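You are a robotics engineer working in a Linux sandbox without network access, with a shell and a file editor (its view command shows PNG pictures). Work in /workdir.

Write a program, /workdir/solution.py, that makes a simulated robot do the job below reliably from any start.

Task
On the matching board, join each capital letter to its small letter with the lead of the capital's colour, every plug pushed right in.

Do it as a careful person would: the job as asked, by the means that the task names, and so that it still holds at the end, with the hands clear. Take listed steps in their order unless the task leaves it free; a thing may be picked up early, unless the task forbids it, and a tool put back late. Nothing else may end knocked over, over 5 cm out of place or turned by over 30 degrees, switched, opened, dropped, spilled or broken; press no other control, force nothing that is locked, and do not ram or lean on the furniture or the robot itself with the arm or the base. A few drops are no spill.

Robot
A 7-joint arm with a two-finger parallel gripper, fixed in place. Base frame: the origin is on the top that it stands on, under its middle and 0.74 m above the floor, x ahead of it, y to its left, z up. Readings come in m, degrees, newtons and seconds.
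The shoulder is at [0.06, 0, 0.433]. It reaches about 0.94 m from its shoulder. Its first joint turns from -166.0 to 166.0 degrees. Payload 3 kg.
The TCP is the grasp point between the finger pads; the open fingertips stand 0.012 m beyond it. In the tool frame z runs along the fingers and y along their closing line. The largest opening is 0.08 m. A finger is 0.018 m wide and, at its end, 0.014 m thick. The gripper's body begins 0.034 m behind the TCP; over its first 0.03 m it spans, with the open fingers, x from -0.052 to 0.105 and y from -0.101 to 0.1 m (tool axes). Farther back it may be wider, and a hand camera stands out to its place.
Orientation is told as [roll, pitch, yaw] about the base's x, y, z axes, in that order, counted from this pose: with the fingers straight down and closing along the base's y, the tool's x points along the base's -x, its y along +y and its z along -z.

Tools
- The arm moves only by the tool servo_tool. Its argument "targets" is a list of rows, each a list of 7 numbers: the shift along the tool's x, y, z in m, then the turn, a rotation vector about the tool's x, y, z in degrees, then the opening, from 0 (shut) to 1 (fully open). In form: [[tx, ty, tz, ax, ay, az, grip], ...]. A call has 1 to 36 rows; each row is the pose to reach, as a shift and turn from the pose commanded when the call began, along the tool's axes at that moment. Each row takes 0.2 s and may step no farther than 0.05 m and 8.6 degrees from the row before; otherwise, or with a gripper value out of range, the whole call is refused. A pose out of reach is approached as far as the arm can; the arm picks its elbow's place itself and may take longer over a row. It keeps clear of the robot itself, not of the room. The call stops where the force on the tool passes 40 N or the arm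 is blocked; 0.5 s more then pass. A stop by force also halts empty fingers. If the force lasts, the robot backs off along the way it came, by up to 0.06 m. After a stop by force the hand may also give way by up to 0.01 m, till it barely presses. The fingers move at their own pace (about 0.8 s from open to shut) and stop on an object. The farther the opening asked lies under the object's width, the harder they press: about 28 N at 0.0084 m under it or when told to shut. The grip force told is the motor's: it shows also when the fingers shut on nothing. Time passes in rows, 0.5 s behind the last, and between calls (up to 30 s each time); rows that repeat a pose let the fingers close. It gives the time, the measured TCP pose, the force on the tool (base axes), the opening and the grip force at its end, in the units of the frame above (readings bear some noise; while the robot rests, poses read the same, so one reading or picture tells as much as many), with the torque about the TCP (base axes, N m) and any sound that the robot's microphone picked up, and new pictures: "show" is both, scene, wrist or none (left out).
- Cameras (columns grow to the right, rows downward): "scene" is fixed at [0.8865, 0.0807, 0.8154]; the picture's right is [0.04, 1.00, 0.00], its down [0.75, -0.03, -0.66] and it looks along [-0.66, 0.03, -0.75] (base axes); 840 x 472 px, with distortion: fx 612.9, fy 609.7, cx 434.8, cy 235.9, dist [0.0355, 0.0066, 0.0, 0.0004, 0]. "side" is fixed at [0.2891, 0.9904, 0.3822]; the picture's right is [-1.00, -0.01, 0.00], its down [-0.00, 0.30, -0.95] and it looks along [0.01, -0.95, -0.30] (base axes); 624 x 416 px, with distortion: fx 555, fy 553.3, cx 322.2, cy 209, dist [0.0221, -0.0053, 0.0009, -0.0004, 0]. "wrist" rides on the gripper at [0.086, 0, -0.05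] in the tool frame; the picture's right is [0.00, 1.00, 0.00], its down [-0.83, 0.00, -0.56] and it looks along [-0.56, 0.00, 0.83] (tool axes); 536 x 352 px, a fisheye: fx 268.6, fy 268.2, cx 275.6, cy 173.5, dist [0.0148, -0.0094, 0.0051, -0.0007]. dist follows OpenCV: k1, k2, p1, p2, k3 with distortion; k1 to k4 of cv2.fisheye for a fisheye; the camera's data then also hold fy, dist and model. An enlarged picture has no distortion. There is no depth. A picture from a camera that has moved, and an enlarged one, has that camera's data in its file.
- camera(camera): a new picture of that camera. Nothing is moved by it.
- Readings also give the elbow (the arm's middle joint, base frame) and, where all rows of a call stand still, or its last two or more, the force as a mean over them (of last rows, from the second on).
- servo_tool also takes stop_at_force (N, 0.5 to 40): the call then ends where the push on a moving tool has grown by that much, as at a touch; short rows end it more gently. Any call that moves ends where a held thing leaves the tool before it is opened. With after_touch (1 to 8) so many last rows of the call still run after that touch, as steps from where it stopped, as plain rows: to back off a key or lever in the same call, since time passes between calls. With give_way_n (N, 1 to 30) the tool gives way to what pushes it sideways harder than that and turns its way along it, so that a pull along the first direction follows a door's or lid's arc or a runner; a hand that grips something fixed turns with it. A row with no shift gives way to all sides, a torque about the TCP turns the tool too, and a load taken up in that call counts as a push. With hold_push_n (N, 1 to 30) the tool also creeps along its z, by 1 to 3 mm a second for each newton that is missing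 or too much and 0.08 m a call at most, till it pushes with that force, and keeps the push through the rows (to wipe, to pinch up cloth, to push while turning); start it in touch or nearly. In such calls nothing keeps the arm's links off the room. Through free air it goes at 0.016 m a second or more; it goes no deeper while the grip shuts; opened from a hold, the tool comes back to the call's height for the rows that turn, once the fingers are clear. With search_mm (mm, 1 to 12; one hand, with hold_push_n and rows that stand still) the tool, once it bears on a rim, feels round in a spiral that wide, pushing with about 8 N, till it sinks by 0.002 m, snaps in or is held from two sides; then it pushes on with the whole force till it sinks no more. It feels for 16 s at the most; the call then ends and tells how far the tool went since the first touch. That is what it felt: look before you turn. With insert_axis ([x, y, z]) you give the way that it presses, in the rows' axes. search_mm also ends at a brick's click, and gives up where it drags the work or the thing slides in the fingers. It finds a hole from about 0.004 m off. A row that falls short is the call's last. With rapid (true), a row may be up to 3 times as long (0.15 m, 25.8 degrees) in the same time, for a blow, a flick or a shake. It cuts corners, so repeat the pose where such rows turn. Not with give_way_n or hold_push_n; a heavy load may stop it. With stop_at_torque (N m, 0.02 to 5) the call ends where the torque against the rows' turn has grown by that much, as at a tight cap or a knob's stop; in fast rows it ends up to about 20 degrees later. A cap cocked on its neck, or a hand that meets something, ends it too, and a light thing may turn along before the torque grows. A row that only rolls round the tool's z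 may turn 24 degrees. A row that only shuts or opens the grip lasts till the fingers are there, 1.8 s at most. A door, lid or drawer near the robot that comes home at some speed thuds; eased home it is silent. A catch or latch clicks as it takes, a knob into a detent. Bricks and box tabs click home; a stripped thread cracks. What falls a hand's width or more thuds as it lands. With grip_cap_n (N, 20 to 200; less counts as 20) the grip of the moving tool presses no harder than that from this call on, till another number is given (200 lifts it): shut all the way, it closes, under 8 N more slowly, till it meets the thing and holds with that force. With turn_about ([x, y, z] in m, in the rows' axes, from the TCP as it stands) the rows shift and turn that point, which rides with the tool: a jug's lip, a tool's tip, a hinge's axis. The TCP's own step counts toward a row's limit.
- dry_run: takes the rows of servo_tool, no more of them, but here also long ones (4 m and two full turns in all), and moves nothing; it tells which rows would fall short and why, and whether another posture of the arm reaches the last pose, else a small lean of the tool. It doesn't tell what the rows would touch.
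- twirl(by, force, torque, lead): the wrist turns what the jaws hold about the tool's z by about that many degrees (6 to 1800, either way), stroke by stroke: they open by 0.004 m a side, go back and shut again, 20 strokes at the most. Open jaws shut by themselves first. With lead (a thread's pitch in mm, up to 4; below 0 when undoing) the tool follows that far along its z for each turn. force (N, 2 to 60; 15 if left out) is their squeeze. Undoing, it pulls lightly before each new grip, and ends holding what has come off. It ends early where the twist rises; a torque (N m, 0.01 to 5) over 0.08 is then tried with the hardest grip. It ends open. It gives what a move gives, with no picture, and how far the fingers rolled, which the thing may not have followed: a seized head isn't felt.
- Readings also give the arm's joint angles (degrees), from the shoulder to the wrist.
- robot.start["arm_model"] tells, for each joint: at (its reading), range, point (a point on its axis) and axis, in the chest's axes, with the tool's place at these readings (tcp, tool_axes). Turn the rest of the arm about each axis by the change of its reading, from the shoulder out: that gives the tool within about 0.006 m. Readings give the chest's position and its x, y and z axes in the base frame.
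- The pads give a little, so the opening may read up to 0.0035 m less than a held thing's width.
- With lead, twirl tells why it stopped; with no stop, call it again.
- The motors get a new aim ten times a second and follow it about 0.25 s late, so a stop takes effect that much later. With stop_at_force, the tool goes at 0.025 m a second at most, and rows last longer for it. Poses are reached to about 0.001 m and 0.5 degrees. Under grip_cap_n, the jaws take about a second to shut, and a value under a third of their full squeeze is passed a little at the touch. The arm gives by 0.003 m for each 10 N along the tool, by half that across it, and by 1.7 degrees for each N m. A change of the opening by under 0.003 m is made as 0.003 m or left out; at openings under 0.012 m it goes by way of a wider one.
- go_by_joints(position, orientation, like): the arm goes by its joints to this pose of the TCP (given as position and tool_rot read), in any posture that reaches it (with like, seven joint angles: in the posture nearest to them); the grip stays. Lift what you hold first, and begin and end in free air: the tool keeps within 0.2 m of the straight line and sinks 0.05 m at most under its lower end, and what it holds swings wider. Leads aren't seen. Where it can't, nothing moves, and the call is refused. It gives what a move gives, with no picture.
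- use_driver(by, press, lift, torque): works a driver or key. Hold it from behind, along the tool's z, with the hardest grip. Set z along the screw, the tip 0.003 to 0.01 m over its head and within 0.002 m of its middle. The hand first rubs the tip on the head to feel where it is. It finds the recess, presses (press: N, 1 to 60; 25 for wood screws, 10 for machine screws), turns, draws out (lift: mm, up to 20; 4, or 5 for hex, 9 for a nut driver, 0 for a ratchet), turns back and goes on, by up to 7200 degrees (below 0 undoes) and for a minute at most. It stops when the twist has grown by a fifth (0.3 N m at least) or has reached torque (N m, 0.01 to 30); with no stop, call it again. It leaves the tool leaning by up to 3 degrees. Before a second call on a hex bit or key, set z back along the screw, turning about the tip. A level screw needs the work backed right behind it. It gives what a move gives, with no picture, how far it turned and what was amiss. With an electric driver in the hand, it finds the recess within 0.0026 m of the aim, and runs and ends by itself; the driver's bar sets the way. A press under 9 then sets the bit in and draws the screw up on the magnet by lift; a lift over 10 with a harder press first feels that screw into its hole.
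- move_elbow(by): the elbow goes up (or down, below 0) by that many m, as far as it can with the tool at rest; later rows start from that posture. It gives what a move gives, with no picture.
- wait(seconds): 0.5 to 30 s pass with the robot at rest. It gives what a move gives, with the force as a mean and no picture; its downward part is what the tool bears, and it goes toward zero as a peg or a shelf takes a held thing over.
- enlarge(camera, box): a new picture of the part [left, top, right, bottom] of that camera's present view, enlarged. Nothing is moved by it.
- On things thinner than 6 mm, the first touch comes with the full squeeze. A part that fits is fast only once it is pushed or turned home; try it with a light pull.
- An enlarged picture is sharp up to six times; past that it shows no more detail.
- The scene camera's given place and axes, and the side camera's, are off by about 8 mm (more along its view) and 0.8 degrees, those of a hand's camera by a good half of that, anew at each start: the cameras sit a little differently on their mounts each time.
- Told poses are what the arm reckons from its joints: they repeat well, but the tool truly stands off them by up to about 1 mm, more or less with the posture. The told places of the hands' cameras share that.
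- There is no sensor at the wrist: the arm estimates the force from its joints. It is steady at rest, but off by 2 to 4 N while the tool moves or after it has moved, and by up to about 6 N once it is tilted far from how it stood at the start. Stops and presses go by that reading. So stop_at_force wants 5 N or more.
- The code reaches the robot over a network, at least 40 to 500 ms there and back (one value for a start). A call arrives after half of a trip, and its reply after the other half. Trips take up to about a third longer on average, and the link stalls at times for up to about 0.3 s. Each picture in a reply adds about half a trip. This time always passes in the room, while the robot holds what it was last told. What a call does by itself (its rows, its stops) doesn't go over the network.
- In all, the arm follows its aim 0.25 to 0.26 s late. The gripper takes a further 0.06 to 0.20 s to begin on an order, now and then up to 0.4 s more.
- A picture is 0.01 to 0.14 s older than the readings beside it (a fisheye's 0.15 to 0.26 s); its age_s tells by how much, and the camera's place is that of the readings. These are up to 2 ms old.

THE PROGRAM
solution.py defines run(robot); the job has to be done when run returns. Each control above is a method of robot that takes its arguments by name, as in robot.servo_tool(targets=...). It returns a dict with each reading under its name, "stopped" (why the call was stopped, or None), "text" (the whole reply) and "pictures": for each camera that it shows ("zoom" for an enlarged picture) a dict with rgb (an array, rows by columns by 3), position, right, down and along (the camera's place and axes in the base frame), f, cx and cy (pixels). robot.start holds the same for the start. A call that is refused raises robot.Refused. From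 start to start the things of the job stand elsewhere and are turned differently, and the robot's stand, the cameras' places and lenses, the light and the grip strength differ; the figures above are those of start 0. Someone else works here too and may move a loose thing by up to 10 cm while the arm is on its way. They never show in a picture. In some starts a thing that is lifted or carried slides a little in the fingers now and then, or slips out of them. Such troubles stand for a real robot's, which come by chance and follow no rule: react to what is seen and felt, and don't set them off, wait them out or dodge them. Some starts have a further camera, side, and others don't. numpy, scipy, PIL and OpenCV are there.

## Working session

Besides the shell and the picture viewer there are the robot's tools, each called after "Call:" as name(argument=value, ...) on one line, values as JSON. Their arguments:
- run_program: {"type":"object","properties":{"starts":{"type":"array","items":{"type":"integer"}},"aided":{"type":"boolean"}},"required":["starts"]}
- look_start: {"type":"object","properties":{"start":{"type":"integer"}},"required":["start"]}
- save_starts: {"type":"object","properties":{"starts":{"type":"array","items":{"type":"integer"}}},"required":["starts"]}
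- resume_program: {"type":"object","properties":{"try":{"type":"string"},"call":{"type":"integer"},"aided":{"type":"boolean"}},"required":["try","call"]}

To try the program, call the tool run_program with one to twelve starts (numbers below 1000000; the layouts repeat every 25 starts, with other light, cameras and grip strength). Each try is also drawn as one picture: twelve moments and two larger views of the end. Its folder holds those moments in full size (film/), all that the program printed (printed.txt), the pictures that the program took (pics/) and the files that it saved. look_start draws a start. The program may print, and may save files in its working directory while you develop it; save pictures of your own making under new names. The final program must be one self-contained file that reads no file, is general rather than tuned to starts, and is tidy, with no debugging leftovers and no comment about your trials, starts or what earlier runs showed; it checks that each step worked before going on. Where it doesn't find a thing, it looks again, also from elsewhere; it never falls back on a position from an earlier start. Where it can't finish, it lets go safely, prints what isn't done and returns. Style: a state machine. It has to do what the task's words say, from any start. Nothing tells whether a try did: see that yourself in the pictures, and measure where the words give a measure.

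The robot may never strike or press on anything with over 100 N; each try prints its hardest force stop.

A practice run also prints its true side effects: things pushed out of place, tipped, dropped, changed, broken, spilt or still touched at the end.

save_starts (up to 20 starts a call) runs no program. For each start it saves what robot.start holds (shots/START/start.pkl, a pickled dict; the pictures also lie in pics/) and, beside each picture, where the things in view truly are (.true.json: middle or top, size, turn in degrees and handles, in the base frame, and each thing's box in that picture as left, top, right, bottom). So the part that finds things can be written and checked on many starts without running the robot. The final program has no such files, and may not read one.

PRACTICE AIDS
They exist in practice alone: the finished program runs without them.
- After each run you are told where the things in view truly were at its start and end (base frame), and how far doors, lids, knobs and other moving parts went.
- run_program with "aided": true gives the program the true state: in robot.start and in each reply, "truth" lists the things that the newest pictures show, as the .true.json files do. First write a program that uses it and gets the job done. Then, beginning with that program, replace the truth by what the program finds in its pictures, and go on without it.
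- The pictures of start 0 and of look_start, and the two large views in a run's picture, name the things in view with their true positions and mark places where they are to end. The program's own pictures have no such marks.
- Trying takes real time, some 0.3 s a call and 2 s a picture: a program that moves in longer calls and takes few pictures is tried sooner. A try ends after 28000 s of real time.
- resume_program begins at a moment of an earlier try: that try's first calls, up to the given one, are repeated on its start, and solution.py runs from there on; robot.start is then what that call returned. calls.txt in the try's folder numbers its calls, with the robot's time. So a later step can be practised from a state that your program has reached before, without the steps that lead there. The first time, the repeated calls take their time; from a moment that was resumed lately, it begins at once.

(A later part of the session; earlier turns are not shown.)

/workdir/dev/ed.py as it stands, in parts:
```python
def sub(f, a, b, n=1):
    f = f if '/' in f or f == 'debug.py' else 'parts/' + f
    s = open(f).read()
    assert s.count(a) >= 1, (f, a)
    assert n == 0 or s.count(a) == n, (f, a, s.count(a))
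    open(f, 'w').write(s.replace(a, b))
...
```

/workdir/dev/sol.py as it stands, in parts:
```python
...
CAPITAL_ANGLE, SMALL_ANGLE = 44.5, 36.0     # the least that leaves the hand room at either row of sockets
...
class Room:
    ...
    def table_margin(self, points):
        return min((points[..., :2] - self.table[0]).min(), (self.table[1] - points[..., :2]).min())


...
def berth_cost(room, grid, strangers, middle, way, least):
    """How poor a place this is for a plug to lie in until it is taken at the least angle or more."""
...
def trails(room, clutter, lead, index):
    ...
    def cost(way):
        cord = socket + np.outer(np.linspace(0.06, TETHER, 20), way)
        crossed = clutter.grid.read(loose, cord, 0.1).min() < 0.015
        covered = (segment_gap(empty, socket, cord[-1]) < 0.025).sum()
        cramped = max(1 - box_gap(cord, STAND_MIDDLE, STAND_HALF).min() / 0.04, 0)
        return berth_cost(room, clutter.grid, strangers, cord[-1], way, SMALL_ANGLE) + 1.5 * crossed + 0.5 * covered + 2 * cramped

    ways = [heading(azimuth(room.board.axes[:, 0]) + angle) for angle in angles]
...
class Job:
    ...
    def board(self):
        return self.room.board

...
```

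View /workdir/v/a.jpg

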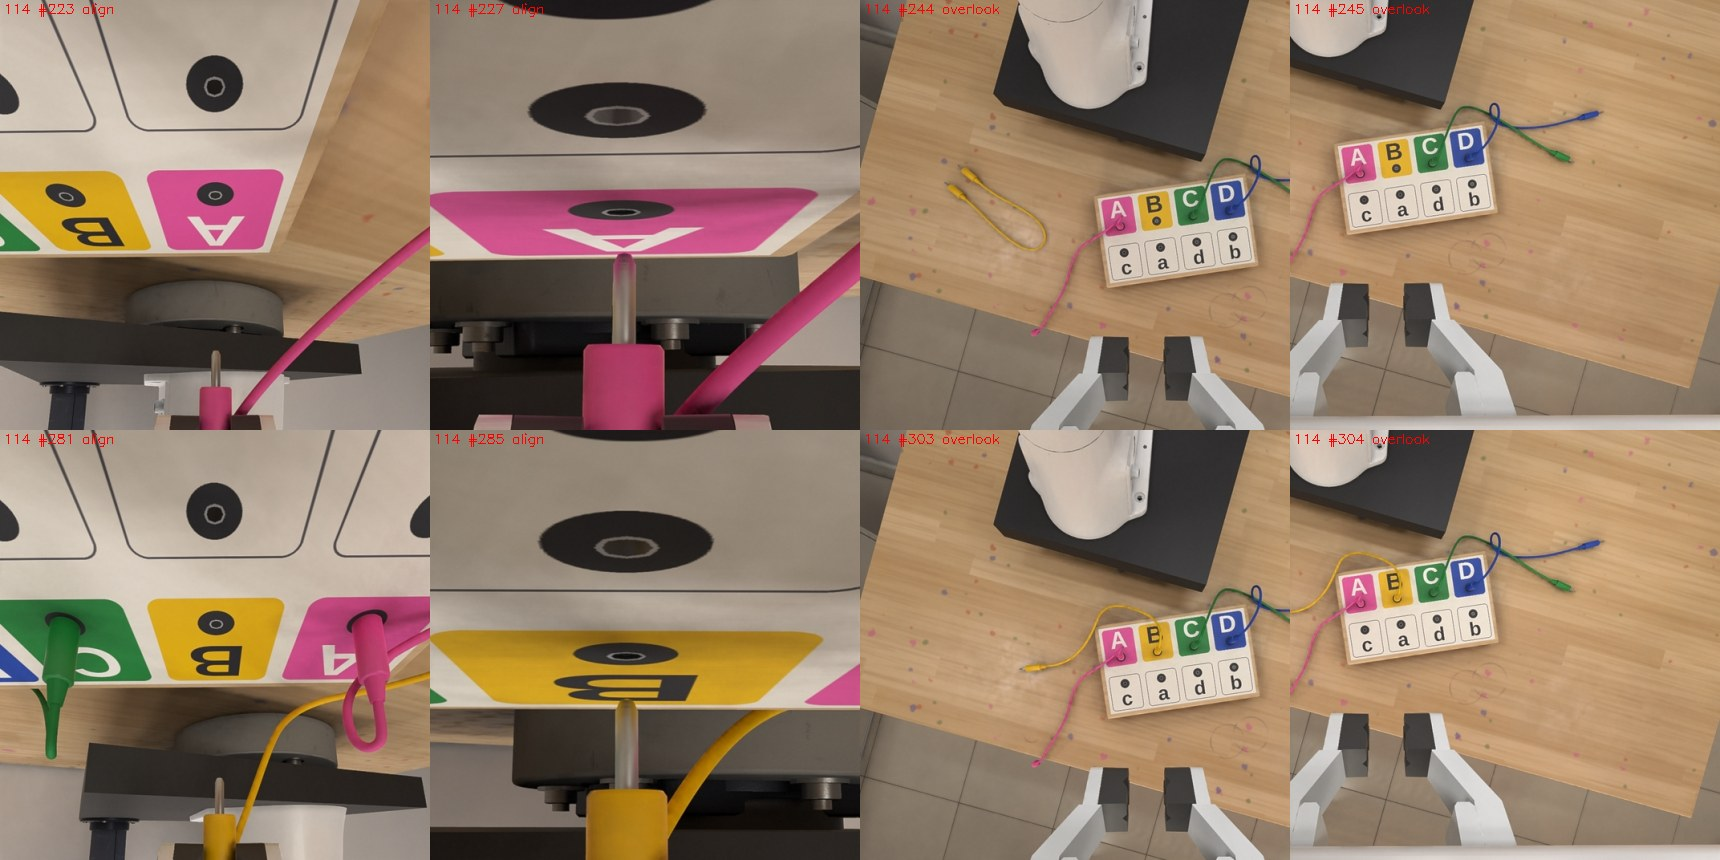

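```bash
cd /workdir/dev; python - <<'EOF'
from ed import *
sub(P, '''        return berth_cost(room, clutter.grid, strangers, cord[-1], way, SMALL_ANGLE) + 1.5 * crossed + 0.5 * covered + 2 * cramped
''', '''        landing = socket + 0.29 * way - 0.07 * room.board.axes[:, 1]        # where the hanging plug first meets the table
        brink = np.clip(1 - room.table_margin(landing) / 0.04, 0, 1.4)
        return berth_cost(room, clutter.grid, strangers, cord[-1], way, SMALL_ANGLE) + 1.5 * crossed + 0.5 * covered + 2 * cramped + brink
''')
EOF
cat parts/20_picture.py parts/50_plugs.py parts/55_joints.py
```

```text
# ----------------------------------------------------------------------------- pictures

class Picture:
    """An enlarged (pinhole) picture; mount is the camera's error on the hand."""

    def __init__(self, data, mount):
        self.rgb = np.asarray(data['rgb'], np.float32)
        self.f, self.centre = data['f'], np.array([data['cx'], data['cy']])
        self.told_place = np.array(data['position'], float)
        axes = np.column_stack([data['right'], data['down'], data['along']])
        self.told_axes = Rotation.from_matrix(axes).as_matrix()
        self.masks = {}
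        self.remount(mount)

    def remount(self, mount):
        self.place = self.told_place + self.told_axes @ mount[:3]
        self.axes = self.told_axes @ turned(mount[3:])

    def project(self, points):
        local = (np.asarray(points) - self.place) @ self.axes
        return self.centre + self.f * local[..., :2] / np.maximum(local[..., 2:], 1e-4)

    def shows(self, points, border=2):
        pixels = self.project(points)
        return np.all((pixels > border) & (pixels < np.array(self.rgb.shape[1::-1]) - 1 - border), -1)

    def ray(self, pixel):
        return unit(self.axes @ np.append((pixel - self.centre) / self.f, 1.0))

    def on_level(self, pixels, z):
        """Where the rays through these pixels come down to the height z."""
        rays = np.column_stack([(pixels - self.centre) / self.f, np.ones(len(pixels))]) @ self.axes.T
        return self.place + rays * ((z - self.place[2]) / np.minimum(rays[:, 2], -1e-3))[:, None]

    def pixel_size(self, point):
        return max((point - self.place) @ self.axes[:, 2], 0.02) / self.f

    def sample(self, points, image=None):
        """The picture's values at a 2-D array of points in space."""
        return pick(self.rgb if image is None else image, self.project(points))


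def pick(image, pixels):
    pixels = pixels.astype(np.float32)
    return cv2.remap(image, pixels[..., 0], pixels[..., 1], cv2.INTER_LINEAR, borderMode=cv2.BORDER_REPLICATE)


class Grid:
    """A level raster in the base frame: rows run along x, columns along y."""

    def __init__(self, low, high, step):
        self.low, self.step = np.array(low[:2], float), step
        self.x, self.y = np.meshgrid(np.arange(low[0], high[0], step), np.arange(low[1], high[1], step),
                                     indexing='ij')

    def points(self, z):
        return np.stack([self.x, self.y, np.full_like(self.x, z)], -1)

    def point(self, row, column, z=0.0):
        return np.array([self.x[row, column], self.y[row, column], z])

    def read(self, image, points, outside=0.0):
        cells = (np.asarray(points)[..., :2].reshape(-1, 2) - self.low) / self.step
        values = ndimage.map_coordinates(image, cells.T, order=1, cval=outside, output=np.float32)
        return values.reshape(np.shape(points)[:-1])


def chroma(rgb):
    """Colour without brightness, as two numbers; dark pixels are drawn toward grey."""
    r, g, b = np.moveaxis(rgb, -1, 0)
    return np.stack([r - g, (r + g - 2 * b) * 0.577], -1) / (r + g + b + 25.0)[..., None]


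def shifted(image, cells):
    return cv2.warpAffine(image, np.float32([[1, 0, -cells[1]], [0, 1, -cells[0]]]), image.shape[1::-1])


# ----------------------------------------------------------------------------- plugs

@dataclass
class Plug:
    lead: int
    middle: np.ndarray      # of the barrel
    axis: np.ndarray        # toward the pin

    def at(self, back):
        """The point on the axis that lies this far behind the shoulder."""
        return self.middle + np.multiply.outer(BARREL / 2 - np.asarray(back), self.axis)

    @property
    def tip(self):
        return self.at(-PIN)

    @property
    def dip(self):
        return np.degrees(np.arcsin(-self.axis[2]))

    def nudged(self, change):
        return Plug(self.lead, self.middle + change[:3], unit(self.axis + np.cross(change[3:6], self.axis)))

    def seen_from(self, pose):
        return Plug(self.lead, pose.local(self.middle), self.axis @ pose.axes)

    def carried_by(self, pose):
        return Plug(self.lead, pose.at(self.middle), pose.axes @ self.axis)


def stencil():
    """Rows of (back, across, weight): where a plug shows its colour, and where it doesn't."""
    along = np.linspace(0.002, BARREL - 0.002, 7)
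    groups = [(along, (-0.0038, 0.0, 0.0038), 0.75), (along, (-0.0085, 0.0085), -0.45),
              ((-0.0035, -0.007), (-0.003, 0.0, 0.003), -0.4),
              (BARREL + np.array([0.003, 0.007, 0.012]), (-0.001, 0.001), 0.25),
              (BARREL + np.array([0.005, 0.009]), (-0.006, 0.006), -0.2)]
    return np.array([(back, across, weight / len(backs) / len(acrosses))
                     for backs, acrosses, weight in groups for back in backs for across in acrosses])


STENCIL = stencil()


def likeness(picture, mask, middles, axes):
    """From 0 to 1: how much the mask looks like a plug at each of these poses."""
    across = np.cross(axes, middles - picture.place)
    across /= np.linalg.norm(across, axis=1, keepdims=True)
    points = (middles[:, None] + axes[:, None] * (BARREL / 2 - STENCIL[:, :1]) + across[:, None] * STENCIL[:, 1:2])
    values = np.concatenate([picture.sample(points[k:k + 20000], mask) for k in range(0, len(points), 20000)])
    return values @ STENCIL[:, 2] * picture.shows(middles)


def spot_plugs(picture, mask, lead, board, tile):
    """The plugs that one picture shows, taken to lie flat on the table or the board, best first."""
    size = picture.place[2] / picture.f
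    core = cv2.blur(mask, (max(int(0.007 / size), 1),) * 2)
    stride = max(int(0.0015 / size), 1)
    pixels = np.argwhere(core[::stride, ::stride] > 0.45)[:, ::-1] * stride
    raised = picture.on_level(pixels, BOARD_HEIGHT + PLUG_RADIUS)
    seeds = np.where(board.gap(raised)[:, None] < 0, raised, picture.on_level(pixels, PLUG_RADIUS))
    off_tile = np.abs(board.local(picture.on_level(pixels, BOARD_HEIGHT))[:, :2] - tile) > TILE_HALF
    seeds = seeds[off_tile.any(1) & (np.abs(board.gap(seeds)) > 0.002)]
    if not len(seeds):
        return []
    turns = np.array([heading(angle) for angle in range(0, 360, 12)])
    middles, axes = np.repeat(seeds, len(turns), 0), np.tile(turns, (len(seeds), 1))
    scores = likeness(picture, mask, middles, axes)
    found = []
    while len(found) < 4 and scores.max() > 0.4:
        best = scores.argmax()
        found.append(Plug(lead, middles[best], axes[best]))
        scores[segment_gap(middles, *found[-1].at([-0.005, BARREL + RELIEF])) < 0.0075] = 0.0
    return found


def outline(plug, picture, swell=0.0):
    """Points on the plug's outline as the picture has it, and the way out of the plug at each."""
    across = unit(np.cross(plug.axis, plug.middle - picture.place))
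    near = np.cross(plug.axis, across)
    reach = (picture.place - plug.middle) @ near
    backs = np.concatenate([np.linspace(0.0015, BARREL - 0.0015, 14), BARREL + np.array([0.003, 0.005, 0.007])])
    radii = np.where(backs < BARREL, PLUG_RADIUS, 0.004 - 0.125 * (backs - BARREL)) + swell
    points, normals = [], []
    for side in (-1, 1):
        lean = np.clip(radii[:, None] / reach, -0.9, 0.9)
        points.append(plug.at(backs) + radii[:, None] * (side * across * np.sqrt(1 - lean ** 2) + near * lean))
        normals.append(np.tile(side * across, (len(backs), 1)))
    shares = np.array([-0.8, -0.65, -0.5, 0.5, 0.65, 0.8])[:, None]
    behind = np.sign((plug.at(0.0) - picture.place) @ plug.axis)
    points.append(plug.at(-swell) + 0.0054 * (shares * across + behind * np.sqrt(1 - shares ** 2) * near))
    normals.append(np.tile(plug.axis, (len(shares), 1)))
    return np.concatenate(points), np.concatenate(normals)


def edges_near(picture, mask, points, normals, reach):
    """Where the mask ends, nearest to each point along its normal: pixels, their normals, and which were found."""
    steps = np.linspace(-reach, reach, 41)
    probes = points[:, None] + normals[:, None] * steps[:, None]
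    profile = picture.sample(probes, mask) - 0.5
    falls = (profile[:, :-1] > 0) & (profile[:, 1:] <= 0)
    k = np.where(falls, np.abs(steps[:-1]), np.inf).argmin(1)
    rows = np.arange(len(points))
    part = profile[rows, k] / np.maximum(profile[rows, k] - profile[rows, k + 1], 1e-6)
    pixels = picture.project(points + normals * (steps[k] + part * (steps[1] - steps[0]))[:, None])
    out = picture.project(points + 0.001 * normals) - picture.project(points)
    return pixels, out / np.linalg.norm(out, axis=1, keepdims=True), falls.any(1) & picture.shows(points)


def fit_plug(plug, views, reaches=(0.004, 0.002, 0.001), doubt=lambda plug: []):
    """The pose whose outline fits the (picture, mask) views best, and the share of the outline that is met.

    doubt(plug) gives further errors, in standard deviations, for what the views leave open.
    """
    start, x = plug, np.zeros(7)
    for reach in reaches:
        edges = [edges_near(picture, mask, *outline(start.nudged(x), picture, x[6]), reach) for picture, mask in views]

        def misses(x):
            moved = start.nudged(x)
            return np.concatenate([((picture.project(outline(moved, picture, x[6])[0]) - pixels) * out).sum(1)
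                                   * np.where(found, picture.pixel_size(start.middle), 0.0)
                                   for (picture, _), (pixels, out, found) in zip(views, edges)])

        def errors(x):
            scaled = misses(x) / (0.15 * reach)
            return np.concatenate([scaled / (1 + (scaled / 2) ** 2) ** 0.35, x[:3] / 0.02, x[3:6] / 0.5,
                                   [x[6] / 0.0002], doubt(start.nudged(x))])

        x = least_squares(errors, x, x_scale=[0.001] * 3 + [0.05] * 3 + [0.001], max_nfev=12, ftol=1e-3).x
    found = np.concatenate([found for _, _, found in edges])
    return start.nudged(x), np.mean(found & (np.abs(misses(x)) < 0.0005))


def locate_plugs(views, lead, board, tile):
    """The lead's plugs that all these (picture, mask) views show, in space, plainest first."""
    found = []
    for picture, mask in views:
        for flat in spot_plugs(picture, mask, lead, board, tile):
            sight = unit(flat.middle - picture.place)
            if any(np.linalg.norm(np.cross(plug.middle - picture.place, sight)) < 0.006 for _, plug in found):
                continue
            side = unit(np.cross(flat.axis, sight))
            tries = [(flat.middle + sight * (z - flat.middle[2]) / sight[2], heading(azimuth(flat.axis), dip))
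                     for z in np.arange(0.004, 0.09, 0.003) for dip in range(-30, 61, 10)]
            middles, axes = np.array(tries).transpose(1, 0, 2)
            axes = axes - np.outer(axes @ side, side)
            axes /= np.linalg.norm(axes, axis=1, keepdims=True)
            scores = np.mean([likeness(p, m, middles, axes) for p, m in views], axis=0)
            best = (scores - 0.05 * np.abs(axes[:, 2]) - 1.5 * middles[:, 2]).argmax()
            plug, met = fit_plug(Plug(lead, middles[best], axes[best]), views,
                                 doubt=lambda p: [min(p.at([0.0, BARREL])[:, 2].min() - 0.004, 0.0) / 0.001, p.dip / 20])
            score = min(likeness(p, m, plug.middle[None], plug.axis[None])[0] for p, m in views)
            whole = all(p.shows(plug.at([-RELIEF, BARREL + RELIEF])).all() for p, _ in views)
            if whole and met > 0.4 and score > 0.4 and plug.middle[2] > 0.0:
                found.append((score + met, plug))
    return [plug for _, plug in sorted(found, key=lambda entry: -entry[0])]


def rim(back, size, offsets, side=1):
    """Points on the near (or far) half of a ring round the plug: back, across, toward the eye, and their normal."""
    return np.array([(back, sign * off, side * np.sqrt(size ** 2 - off ** 2), 1.0, 0.0) for off in offsets for sign in (-1, 1)])


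def flanks(backs, sizes):
    return np.array([(back, sign * size, 0.0, 0.0, sign) for back, size in zip(backs, sizes) for sign in (-1, 1)])


NEAR_RIM, FAR_RIM = (rim(0.0, FACE_RADIUS, np.linspace(0.0023, 0.0046, 8), side) for side in (1, -1))
RIM_AT_PIN, PIN_FOOT = (rim(0.0, size, np.linspace(0.0002, 0.0014, 4)) for size in (FACE_RADIUS, PIN_RADIUS))
BACK_RIM = rim(BARREL, FACE_RADIUS, [*np.linspace(0.0003, 0.0042, 6), *np.linspace(0.0045, 0.0049, 4)])
FLANKS = flanks([*np.linspace(0.0015, 0.009, 7), 0.031, 0.033, 0.035], [PLUG_RADIUS] * 7 + [0.0036, 0.0034, 0.0031])


def find_held(guess, hand, view):
    """The plug between the fingers, near where it was last known to be; or None.

    It pivots toward the camera or away, which shows only in the bow of its rims and in its size.
    So each pivot is tried, with the slide, offset and distance that suit the picture's edges best.
    """
    picture, mask = view
    side, eye = hand.axes[:, 1], picture.place
    depth = np.cross(side, guess.axis)
    middles = np.array([guess.middle + slide * guess.axis + off * side
                        for slide in np.arange(-0.012, 0.0121, 0.0005) for off in np.arange(-0.003, 0.0031, 0.0005)])
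    scores = likeness(picture, mask, middles, np.tile(guess.axis, (len(middles), 1)))
    if scores.max() < 0.5:
        return None
    start = middles[scores > scores.max() - 0.03].mean(0) + BARREL / 2 * guess.axis
    smooth = np.sqrt(cv2.GaussianBlur(picture.rgb, (0, 0), 0.7))
    slide, offset, distance, pivot, skew = range(5)

    def poses(x):
        shoulders = start + x[:, [slide]] * guess.axis + x[:, [offset]] * side
        axes = unit(guess.axis + np.tan(x[:, [pivot]]) * depth + x[:, [skew]] * side)
        return shoulders + x[:, [distance]] * unit(shoulders - eye), axes

    def edge(shoulders, axes, rows):
        across = unit(np.cross(axes, shoulders - eye))
        points = shoulders[:, None] + rows[:, :3] @ np.stack([-axes, across, np.cross(axes, across)], 1)
        out = 0.00008 * rows[:, 3:] @ np.stack([axes, across], 1)
        return np.sqrt(np.linalg.norm(picture.sample(points + out, smooth) - picture.sample(points - out, smooth), axis=-1))

    def front(*pose):
        facing = ((eye - pose[0]) * pose[1]).sum(1, keepdims=True) > 0
        return (np.maximum(edge(*pose, NEAR_RIM), facing * edge(*pose, FAR_RIM)).mean(1)
                + 0.5 * np.where(facing, edge(*pose, PIN_FOOT), edge(*pose, RIM_AT_PIN)).mean(1))

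    def body(*pose):
        strayed = (pose[0] - GRIP_BACK * pose[1] - guess.at(GRIP_BACK)) @ depth
        return edge(*pose, FLANKS).mean(1) + 0.9 * edge(*pose, BACK_RIM).mean(1) - 0.1 * np.log1p((strayed / 0.001) ** 2)

    x = np.zeros((101, 5))
    x[:, pivot] = np.linspace(-0.5, 0.5, len(x))
    for score, part, span, count in ((front, slide, 0.003, 61), (body, offset, 0.0008, 17), (body, distance, 0.012, 49),
                                     (body, skew, 0.04, 21), (body, offset, 0.0003, 13), (front, slide, 0.0001, 11),
                                     (body, distance, 0.003, 31), (body, skew, 0.008, 9), (body, offset, 0.0001, 7),
                                     (body, distance, 0.0004, 9)):
        tries = np.repeat(x[:, None], count, 1)
        tries[:, :, part] += np.linspace(-span, span, count)
        x = tries[np.arange(len(x)), score(*poses(tries.reshape(-1, 5))).reshape(len(x), count).argmax(1)]
    shoulders, axes = poses(x)
    best = ndimage.gaussian_filter1d(front(shoulders, axes) + body(shoulders, axes), 0.8).argmax()
    return Plug(guess.lead, shoulders[best] - BARREL / 2 * axes[best], axes[best])


def standing_height(board, index, view):
    """How far the shoulder of the plug in a socket stands over the board; None if no plug is seen to stand there.

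    It is told by where the barrel ends and its sleeve begins, as the foot may stand on a tile of its own colour.
    """
    picture, mask = view
    up, foot = board.axes[:, 2], board.socket(index)
    across = unit(np.cross(up, picture.place - foot))
    step, sight = 0.00025, unit(picture.place - foot - BARREL * up)
    heights, offsets = np.arange(0.008, 0.06, step), np.arange(-32, 33) * step
    strip = picture.sample(foot + heights[:, None, None] * up + offsets[:, None] * across, mask)
    past = heights[:, None] - BARREL - 0.0025 * abs(sight @ up) / np.linalg.norm(np.cross(sight, up))
    best = 0.0, None
    for height, offset in product(np.arange(-0.002, PIN, step), np.arange(-6, 7) * step):
        over, out = past - height, offsets - offset
        below, above = (over < 0) & (over > -0.007), (over > 0) & (over < 0.007)
        sides = [(side * out > 0.0043) & (side * out < 0.0055) for side in (-1, 1)]
        filled = min(strip[part].mean() for part in (below & sides[0], below & sides[1], above & (np.abs(out) < 0.002)))
        best = max(best, (filled - min(strip[above & side].mean() for side in sides), height), key=lambda entry: entry[0])
    return best[1] if best[0] > 0.3 else None


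def cord_at_foot(board, index, picture, masks):
    """Where a cord runs under a plug that stands out of its socket: 1 behind the pin, -1 before it, 0 if none shows."""
    foot, up = board.socket(index), board.axes[:, 2]
    across = unit(np.cross(up, picture.place - foot))
    frame = Frame(foot, np.column_stack([np.cross(up, across), across, up]))
    beside = [frame.at(lattice(np.arange(-8, 13), side * np.array([7, 8, 9]), 2) / 1000).reshape(3, -1, 3) for side in (-1, 1)]
    before = frame.at(lattice(-5, [-1, 0, 1], 1) / 1000)[None]
    if any(picture.sample(before, mask).min() > 0.5 for mask in masks):
        return -1
    return int(sum((picture.sample(points, mask).min(0) > 0.5).sum() for mask in masks for points in beside) > 2)


def is_empty(board, index, view):
    """Whether a socket's disc is plain to see, with nothing of the lead's colour in its middle."""
    picture, mask = view
    points = board.socket(index) + lattice(*[np.arange(-0.003, 0.0031, 0.001)] * 2, 0.0)[None]
    return picture.sample(points, mask).mean() < 0.3 and find_disc(picture, board, index, 0.004) is not None

# ----------------------------------------------------------------------------- postures

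class Joints:
    """The arm's chain of joints, for telling ahead which postures a path will take it through."""

    def __init__(self, start):
        model = start['arm_model']
        chest = Frame(np.array(start['chest position']), np.array(start['chest axes']).T)
        self.zero = np.radians(model['at'])
        self.low, self.high = np.radians(model['range']).T
        self.points, self.axes = chest.at(model['point']), np.array(model['axis']) @ chest.axes.T
        self.tool = Frame(chest.at(model['tcp']), chest.axes @ np.array(model['tool_axes']).T)

    def chain(self, angles):
        """The tool's pose, and a point on each joint's axis with that axis."""
        turn, shift, points, axes = np.eye(3), np.zeros(3), np.zeros((7, 3)), np.zeros((7, 3))
        for k, own in enumerate(turned(self.axes * (angles - self.zero)[:, None])):
            points[k], axes[k] = turn @ self.points[k] + shift, turn @ self.axes[k]
            turn = turn @ own
            shift = points[k] - turn @ self.points[k]
        return Frame(turn @ self.tool.place + shift, turn @ self.tool.axes), points, axes

    def rates(self, angles):
        """The tool's pose, and how it and the elbow's height change with each joint."""
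        tool, points, axes = self.chain(angles)
        rise = np.cross(axes, points[3] - points)[:, 2] * (np.arange(7) < 3)
        return tool, np.vstack([np.cross(axes, tool.place - points).T, 0.3 * axes.T]), rise

    def solve(self, angles, pose):
        """The posture for a pose close by, with the least motion of the joints; or None."""
        for _ in range(8):
            tool, rates, _ = self.rates(angles)
            error = np.append(pose.place - tool.place, 0.3 * Rotation.from_matrix(pose.axes @ tool.axes.T).as_rotvec())
            if np.linalg.norm(error) < 0.001:
                return angles
            for _ in range(2):
                step = rates.T @ np.linalg.solve(rates @ rates.T + 1e-4 * np.eye(6), error)
                rates = rates * ((angles + step > self.low) & (angles + step < self.high))
            angles = np.clip(angles + step, self.low, self.high)
        return None

    def postures(self, pose):
        """The postures for a pose, with the elbow up and the wrist bent one way or the other."""
        wrist = pose.at([0, 0, -WRIST]) - SHOULDER
        fold = np.arccos(min(np.linalg.norm(wrist) / 0.74, 1.0))
        arm = [np.arctan2(wrist[1], wrist[0]), np.arccos(unit(wrist)[2]) - 1.1 * fold, 0.0, 2.0 * fold + 0.4]
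        tool, _, axes = self.chain(np.array([*arm, 0.0, 0.0, 0.0]))
        frame = np.column_stack([np.cross(axes[5], axes[4]), axes[5], axes[4]])
        roll, bend, spin = Rotation.from_matrix(frame.T @ pose.axes @ tool.axes.T @ frame).as_euler('ZYZ')
        spin *= np.sign(axes[6] @ axes[4])
        middle = (self.low + self.high) / 2
        seeds = np.array([[*arm, roll, bend, spin], [*arm, roll + np.pi, -bend, spin + np.pi]])
        seeds = middle + (seeds - middle + np.pi) % (2 * np.pi) - np.pi
        inset = np.radians(15.0)
        found = [self.solve(seed, pose) for seed in np.clip(seeds, self.low + inset, self.high - inset)]
        return [angles for angles in found if angles is not None]

    def between(self, first, last, start, goal, bow):
        """Poses on a line from start to goal that bows out this far from the shoulder.

        They are turned as the hand is on its way from the first posture to the last.
        """
        count = int(max(np.degrees(np.abs(last - first).max()) / 25.0, np.linalg.norm(goal.place - start.place) / 0.08)) + 1
        poses = []
        for part in np.arange(1, count) / count:
            place = start.place + part * (goal.place - start.place)
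            poses.append(Frame(place + bow * np.sin(np.pi * part) * heading(bearing(place)), self.chain(first + part * (last - first))[0].axes))
        return poses

    def elbow_up(self, angles):
        """The posture that comes of raising the elbow as far as it goes; the same one if that would twist the arm."""
        first, pose, before = angles, self.chain(angles)[0], None
        for _ in range(60):
            _, rates, rise = self.rates(angles)
            way = np.linalg.svd(rates)[2][-1]
            way = way * np.sign(way @ rise)
            if before is not None and way @ before < 0 or self.margin(angles + 0.07 * way) < 0.0:
                break
            moved = self.solve(angles + 0.07 * way, pose)
            if moved is None:
                break
            angles, before = moved, way
        return first if self.twist(angles) > max(self.twist(first), 45.0) else angles

    @staticmethod
    def twist(angles):
        """How far the upper arm is turned about itself."""
        return abs(np.degrees(angles[2]))

    def comfort(self, angles):
        """1 for a posture far from all that makes the arm fall short, down to 0."""
        return min(0.1 + self.margin(angles) / 10.0, self.clearance(angles) / 0.015,
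                   (175.0 - self.twist(angles)) / 105.0, 0.3 + abs(np.degrees(angles[5])) / 25.0, 1.0)

    def margin(self, angles):
        return np.degrees(np.minimum(angles - self.low, self.high - angles).min())

    def clearance(self, angles):
        """How far the arm is from the things on the table, from its own stand and from the wall."""
        tool, points, axes = self.chain(angles)
        wrist = points[5] + np.outer([-0.08, 0.0, 0.08], axes[5])
        balls = np.concatenate([wrist, wrist - 0.12 * axes[4]])
        links = min(balls[:, 2].min() - 0.015, stand_gap(balls).min(), stand_gap(points[3]) - 0.04) - LINK_RADIUS
        return min(links, tool.at(BODY)[:, 0].min() - WALL)
```

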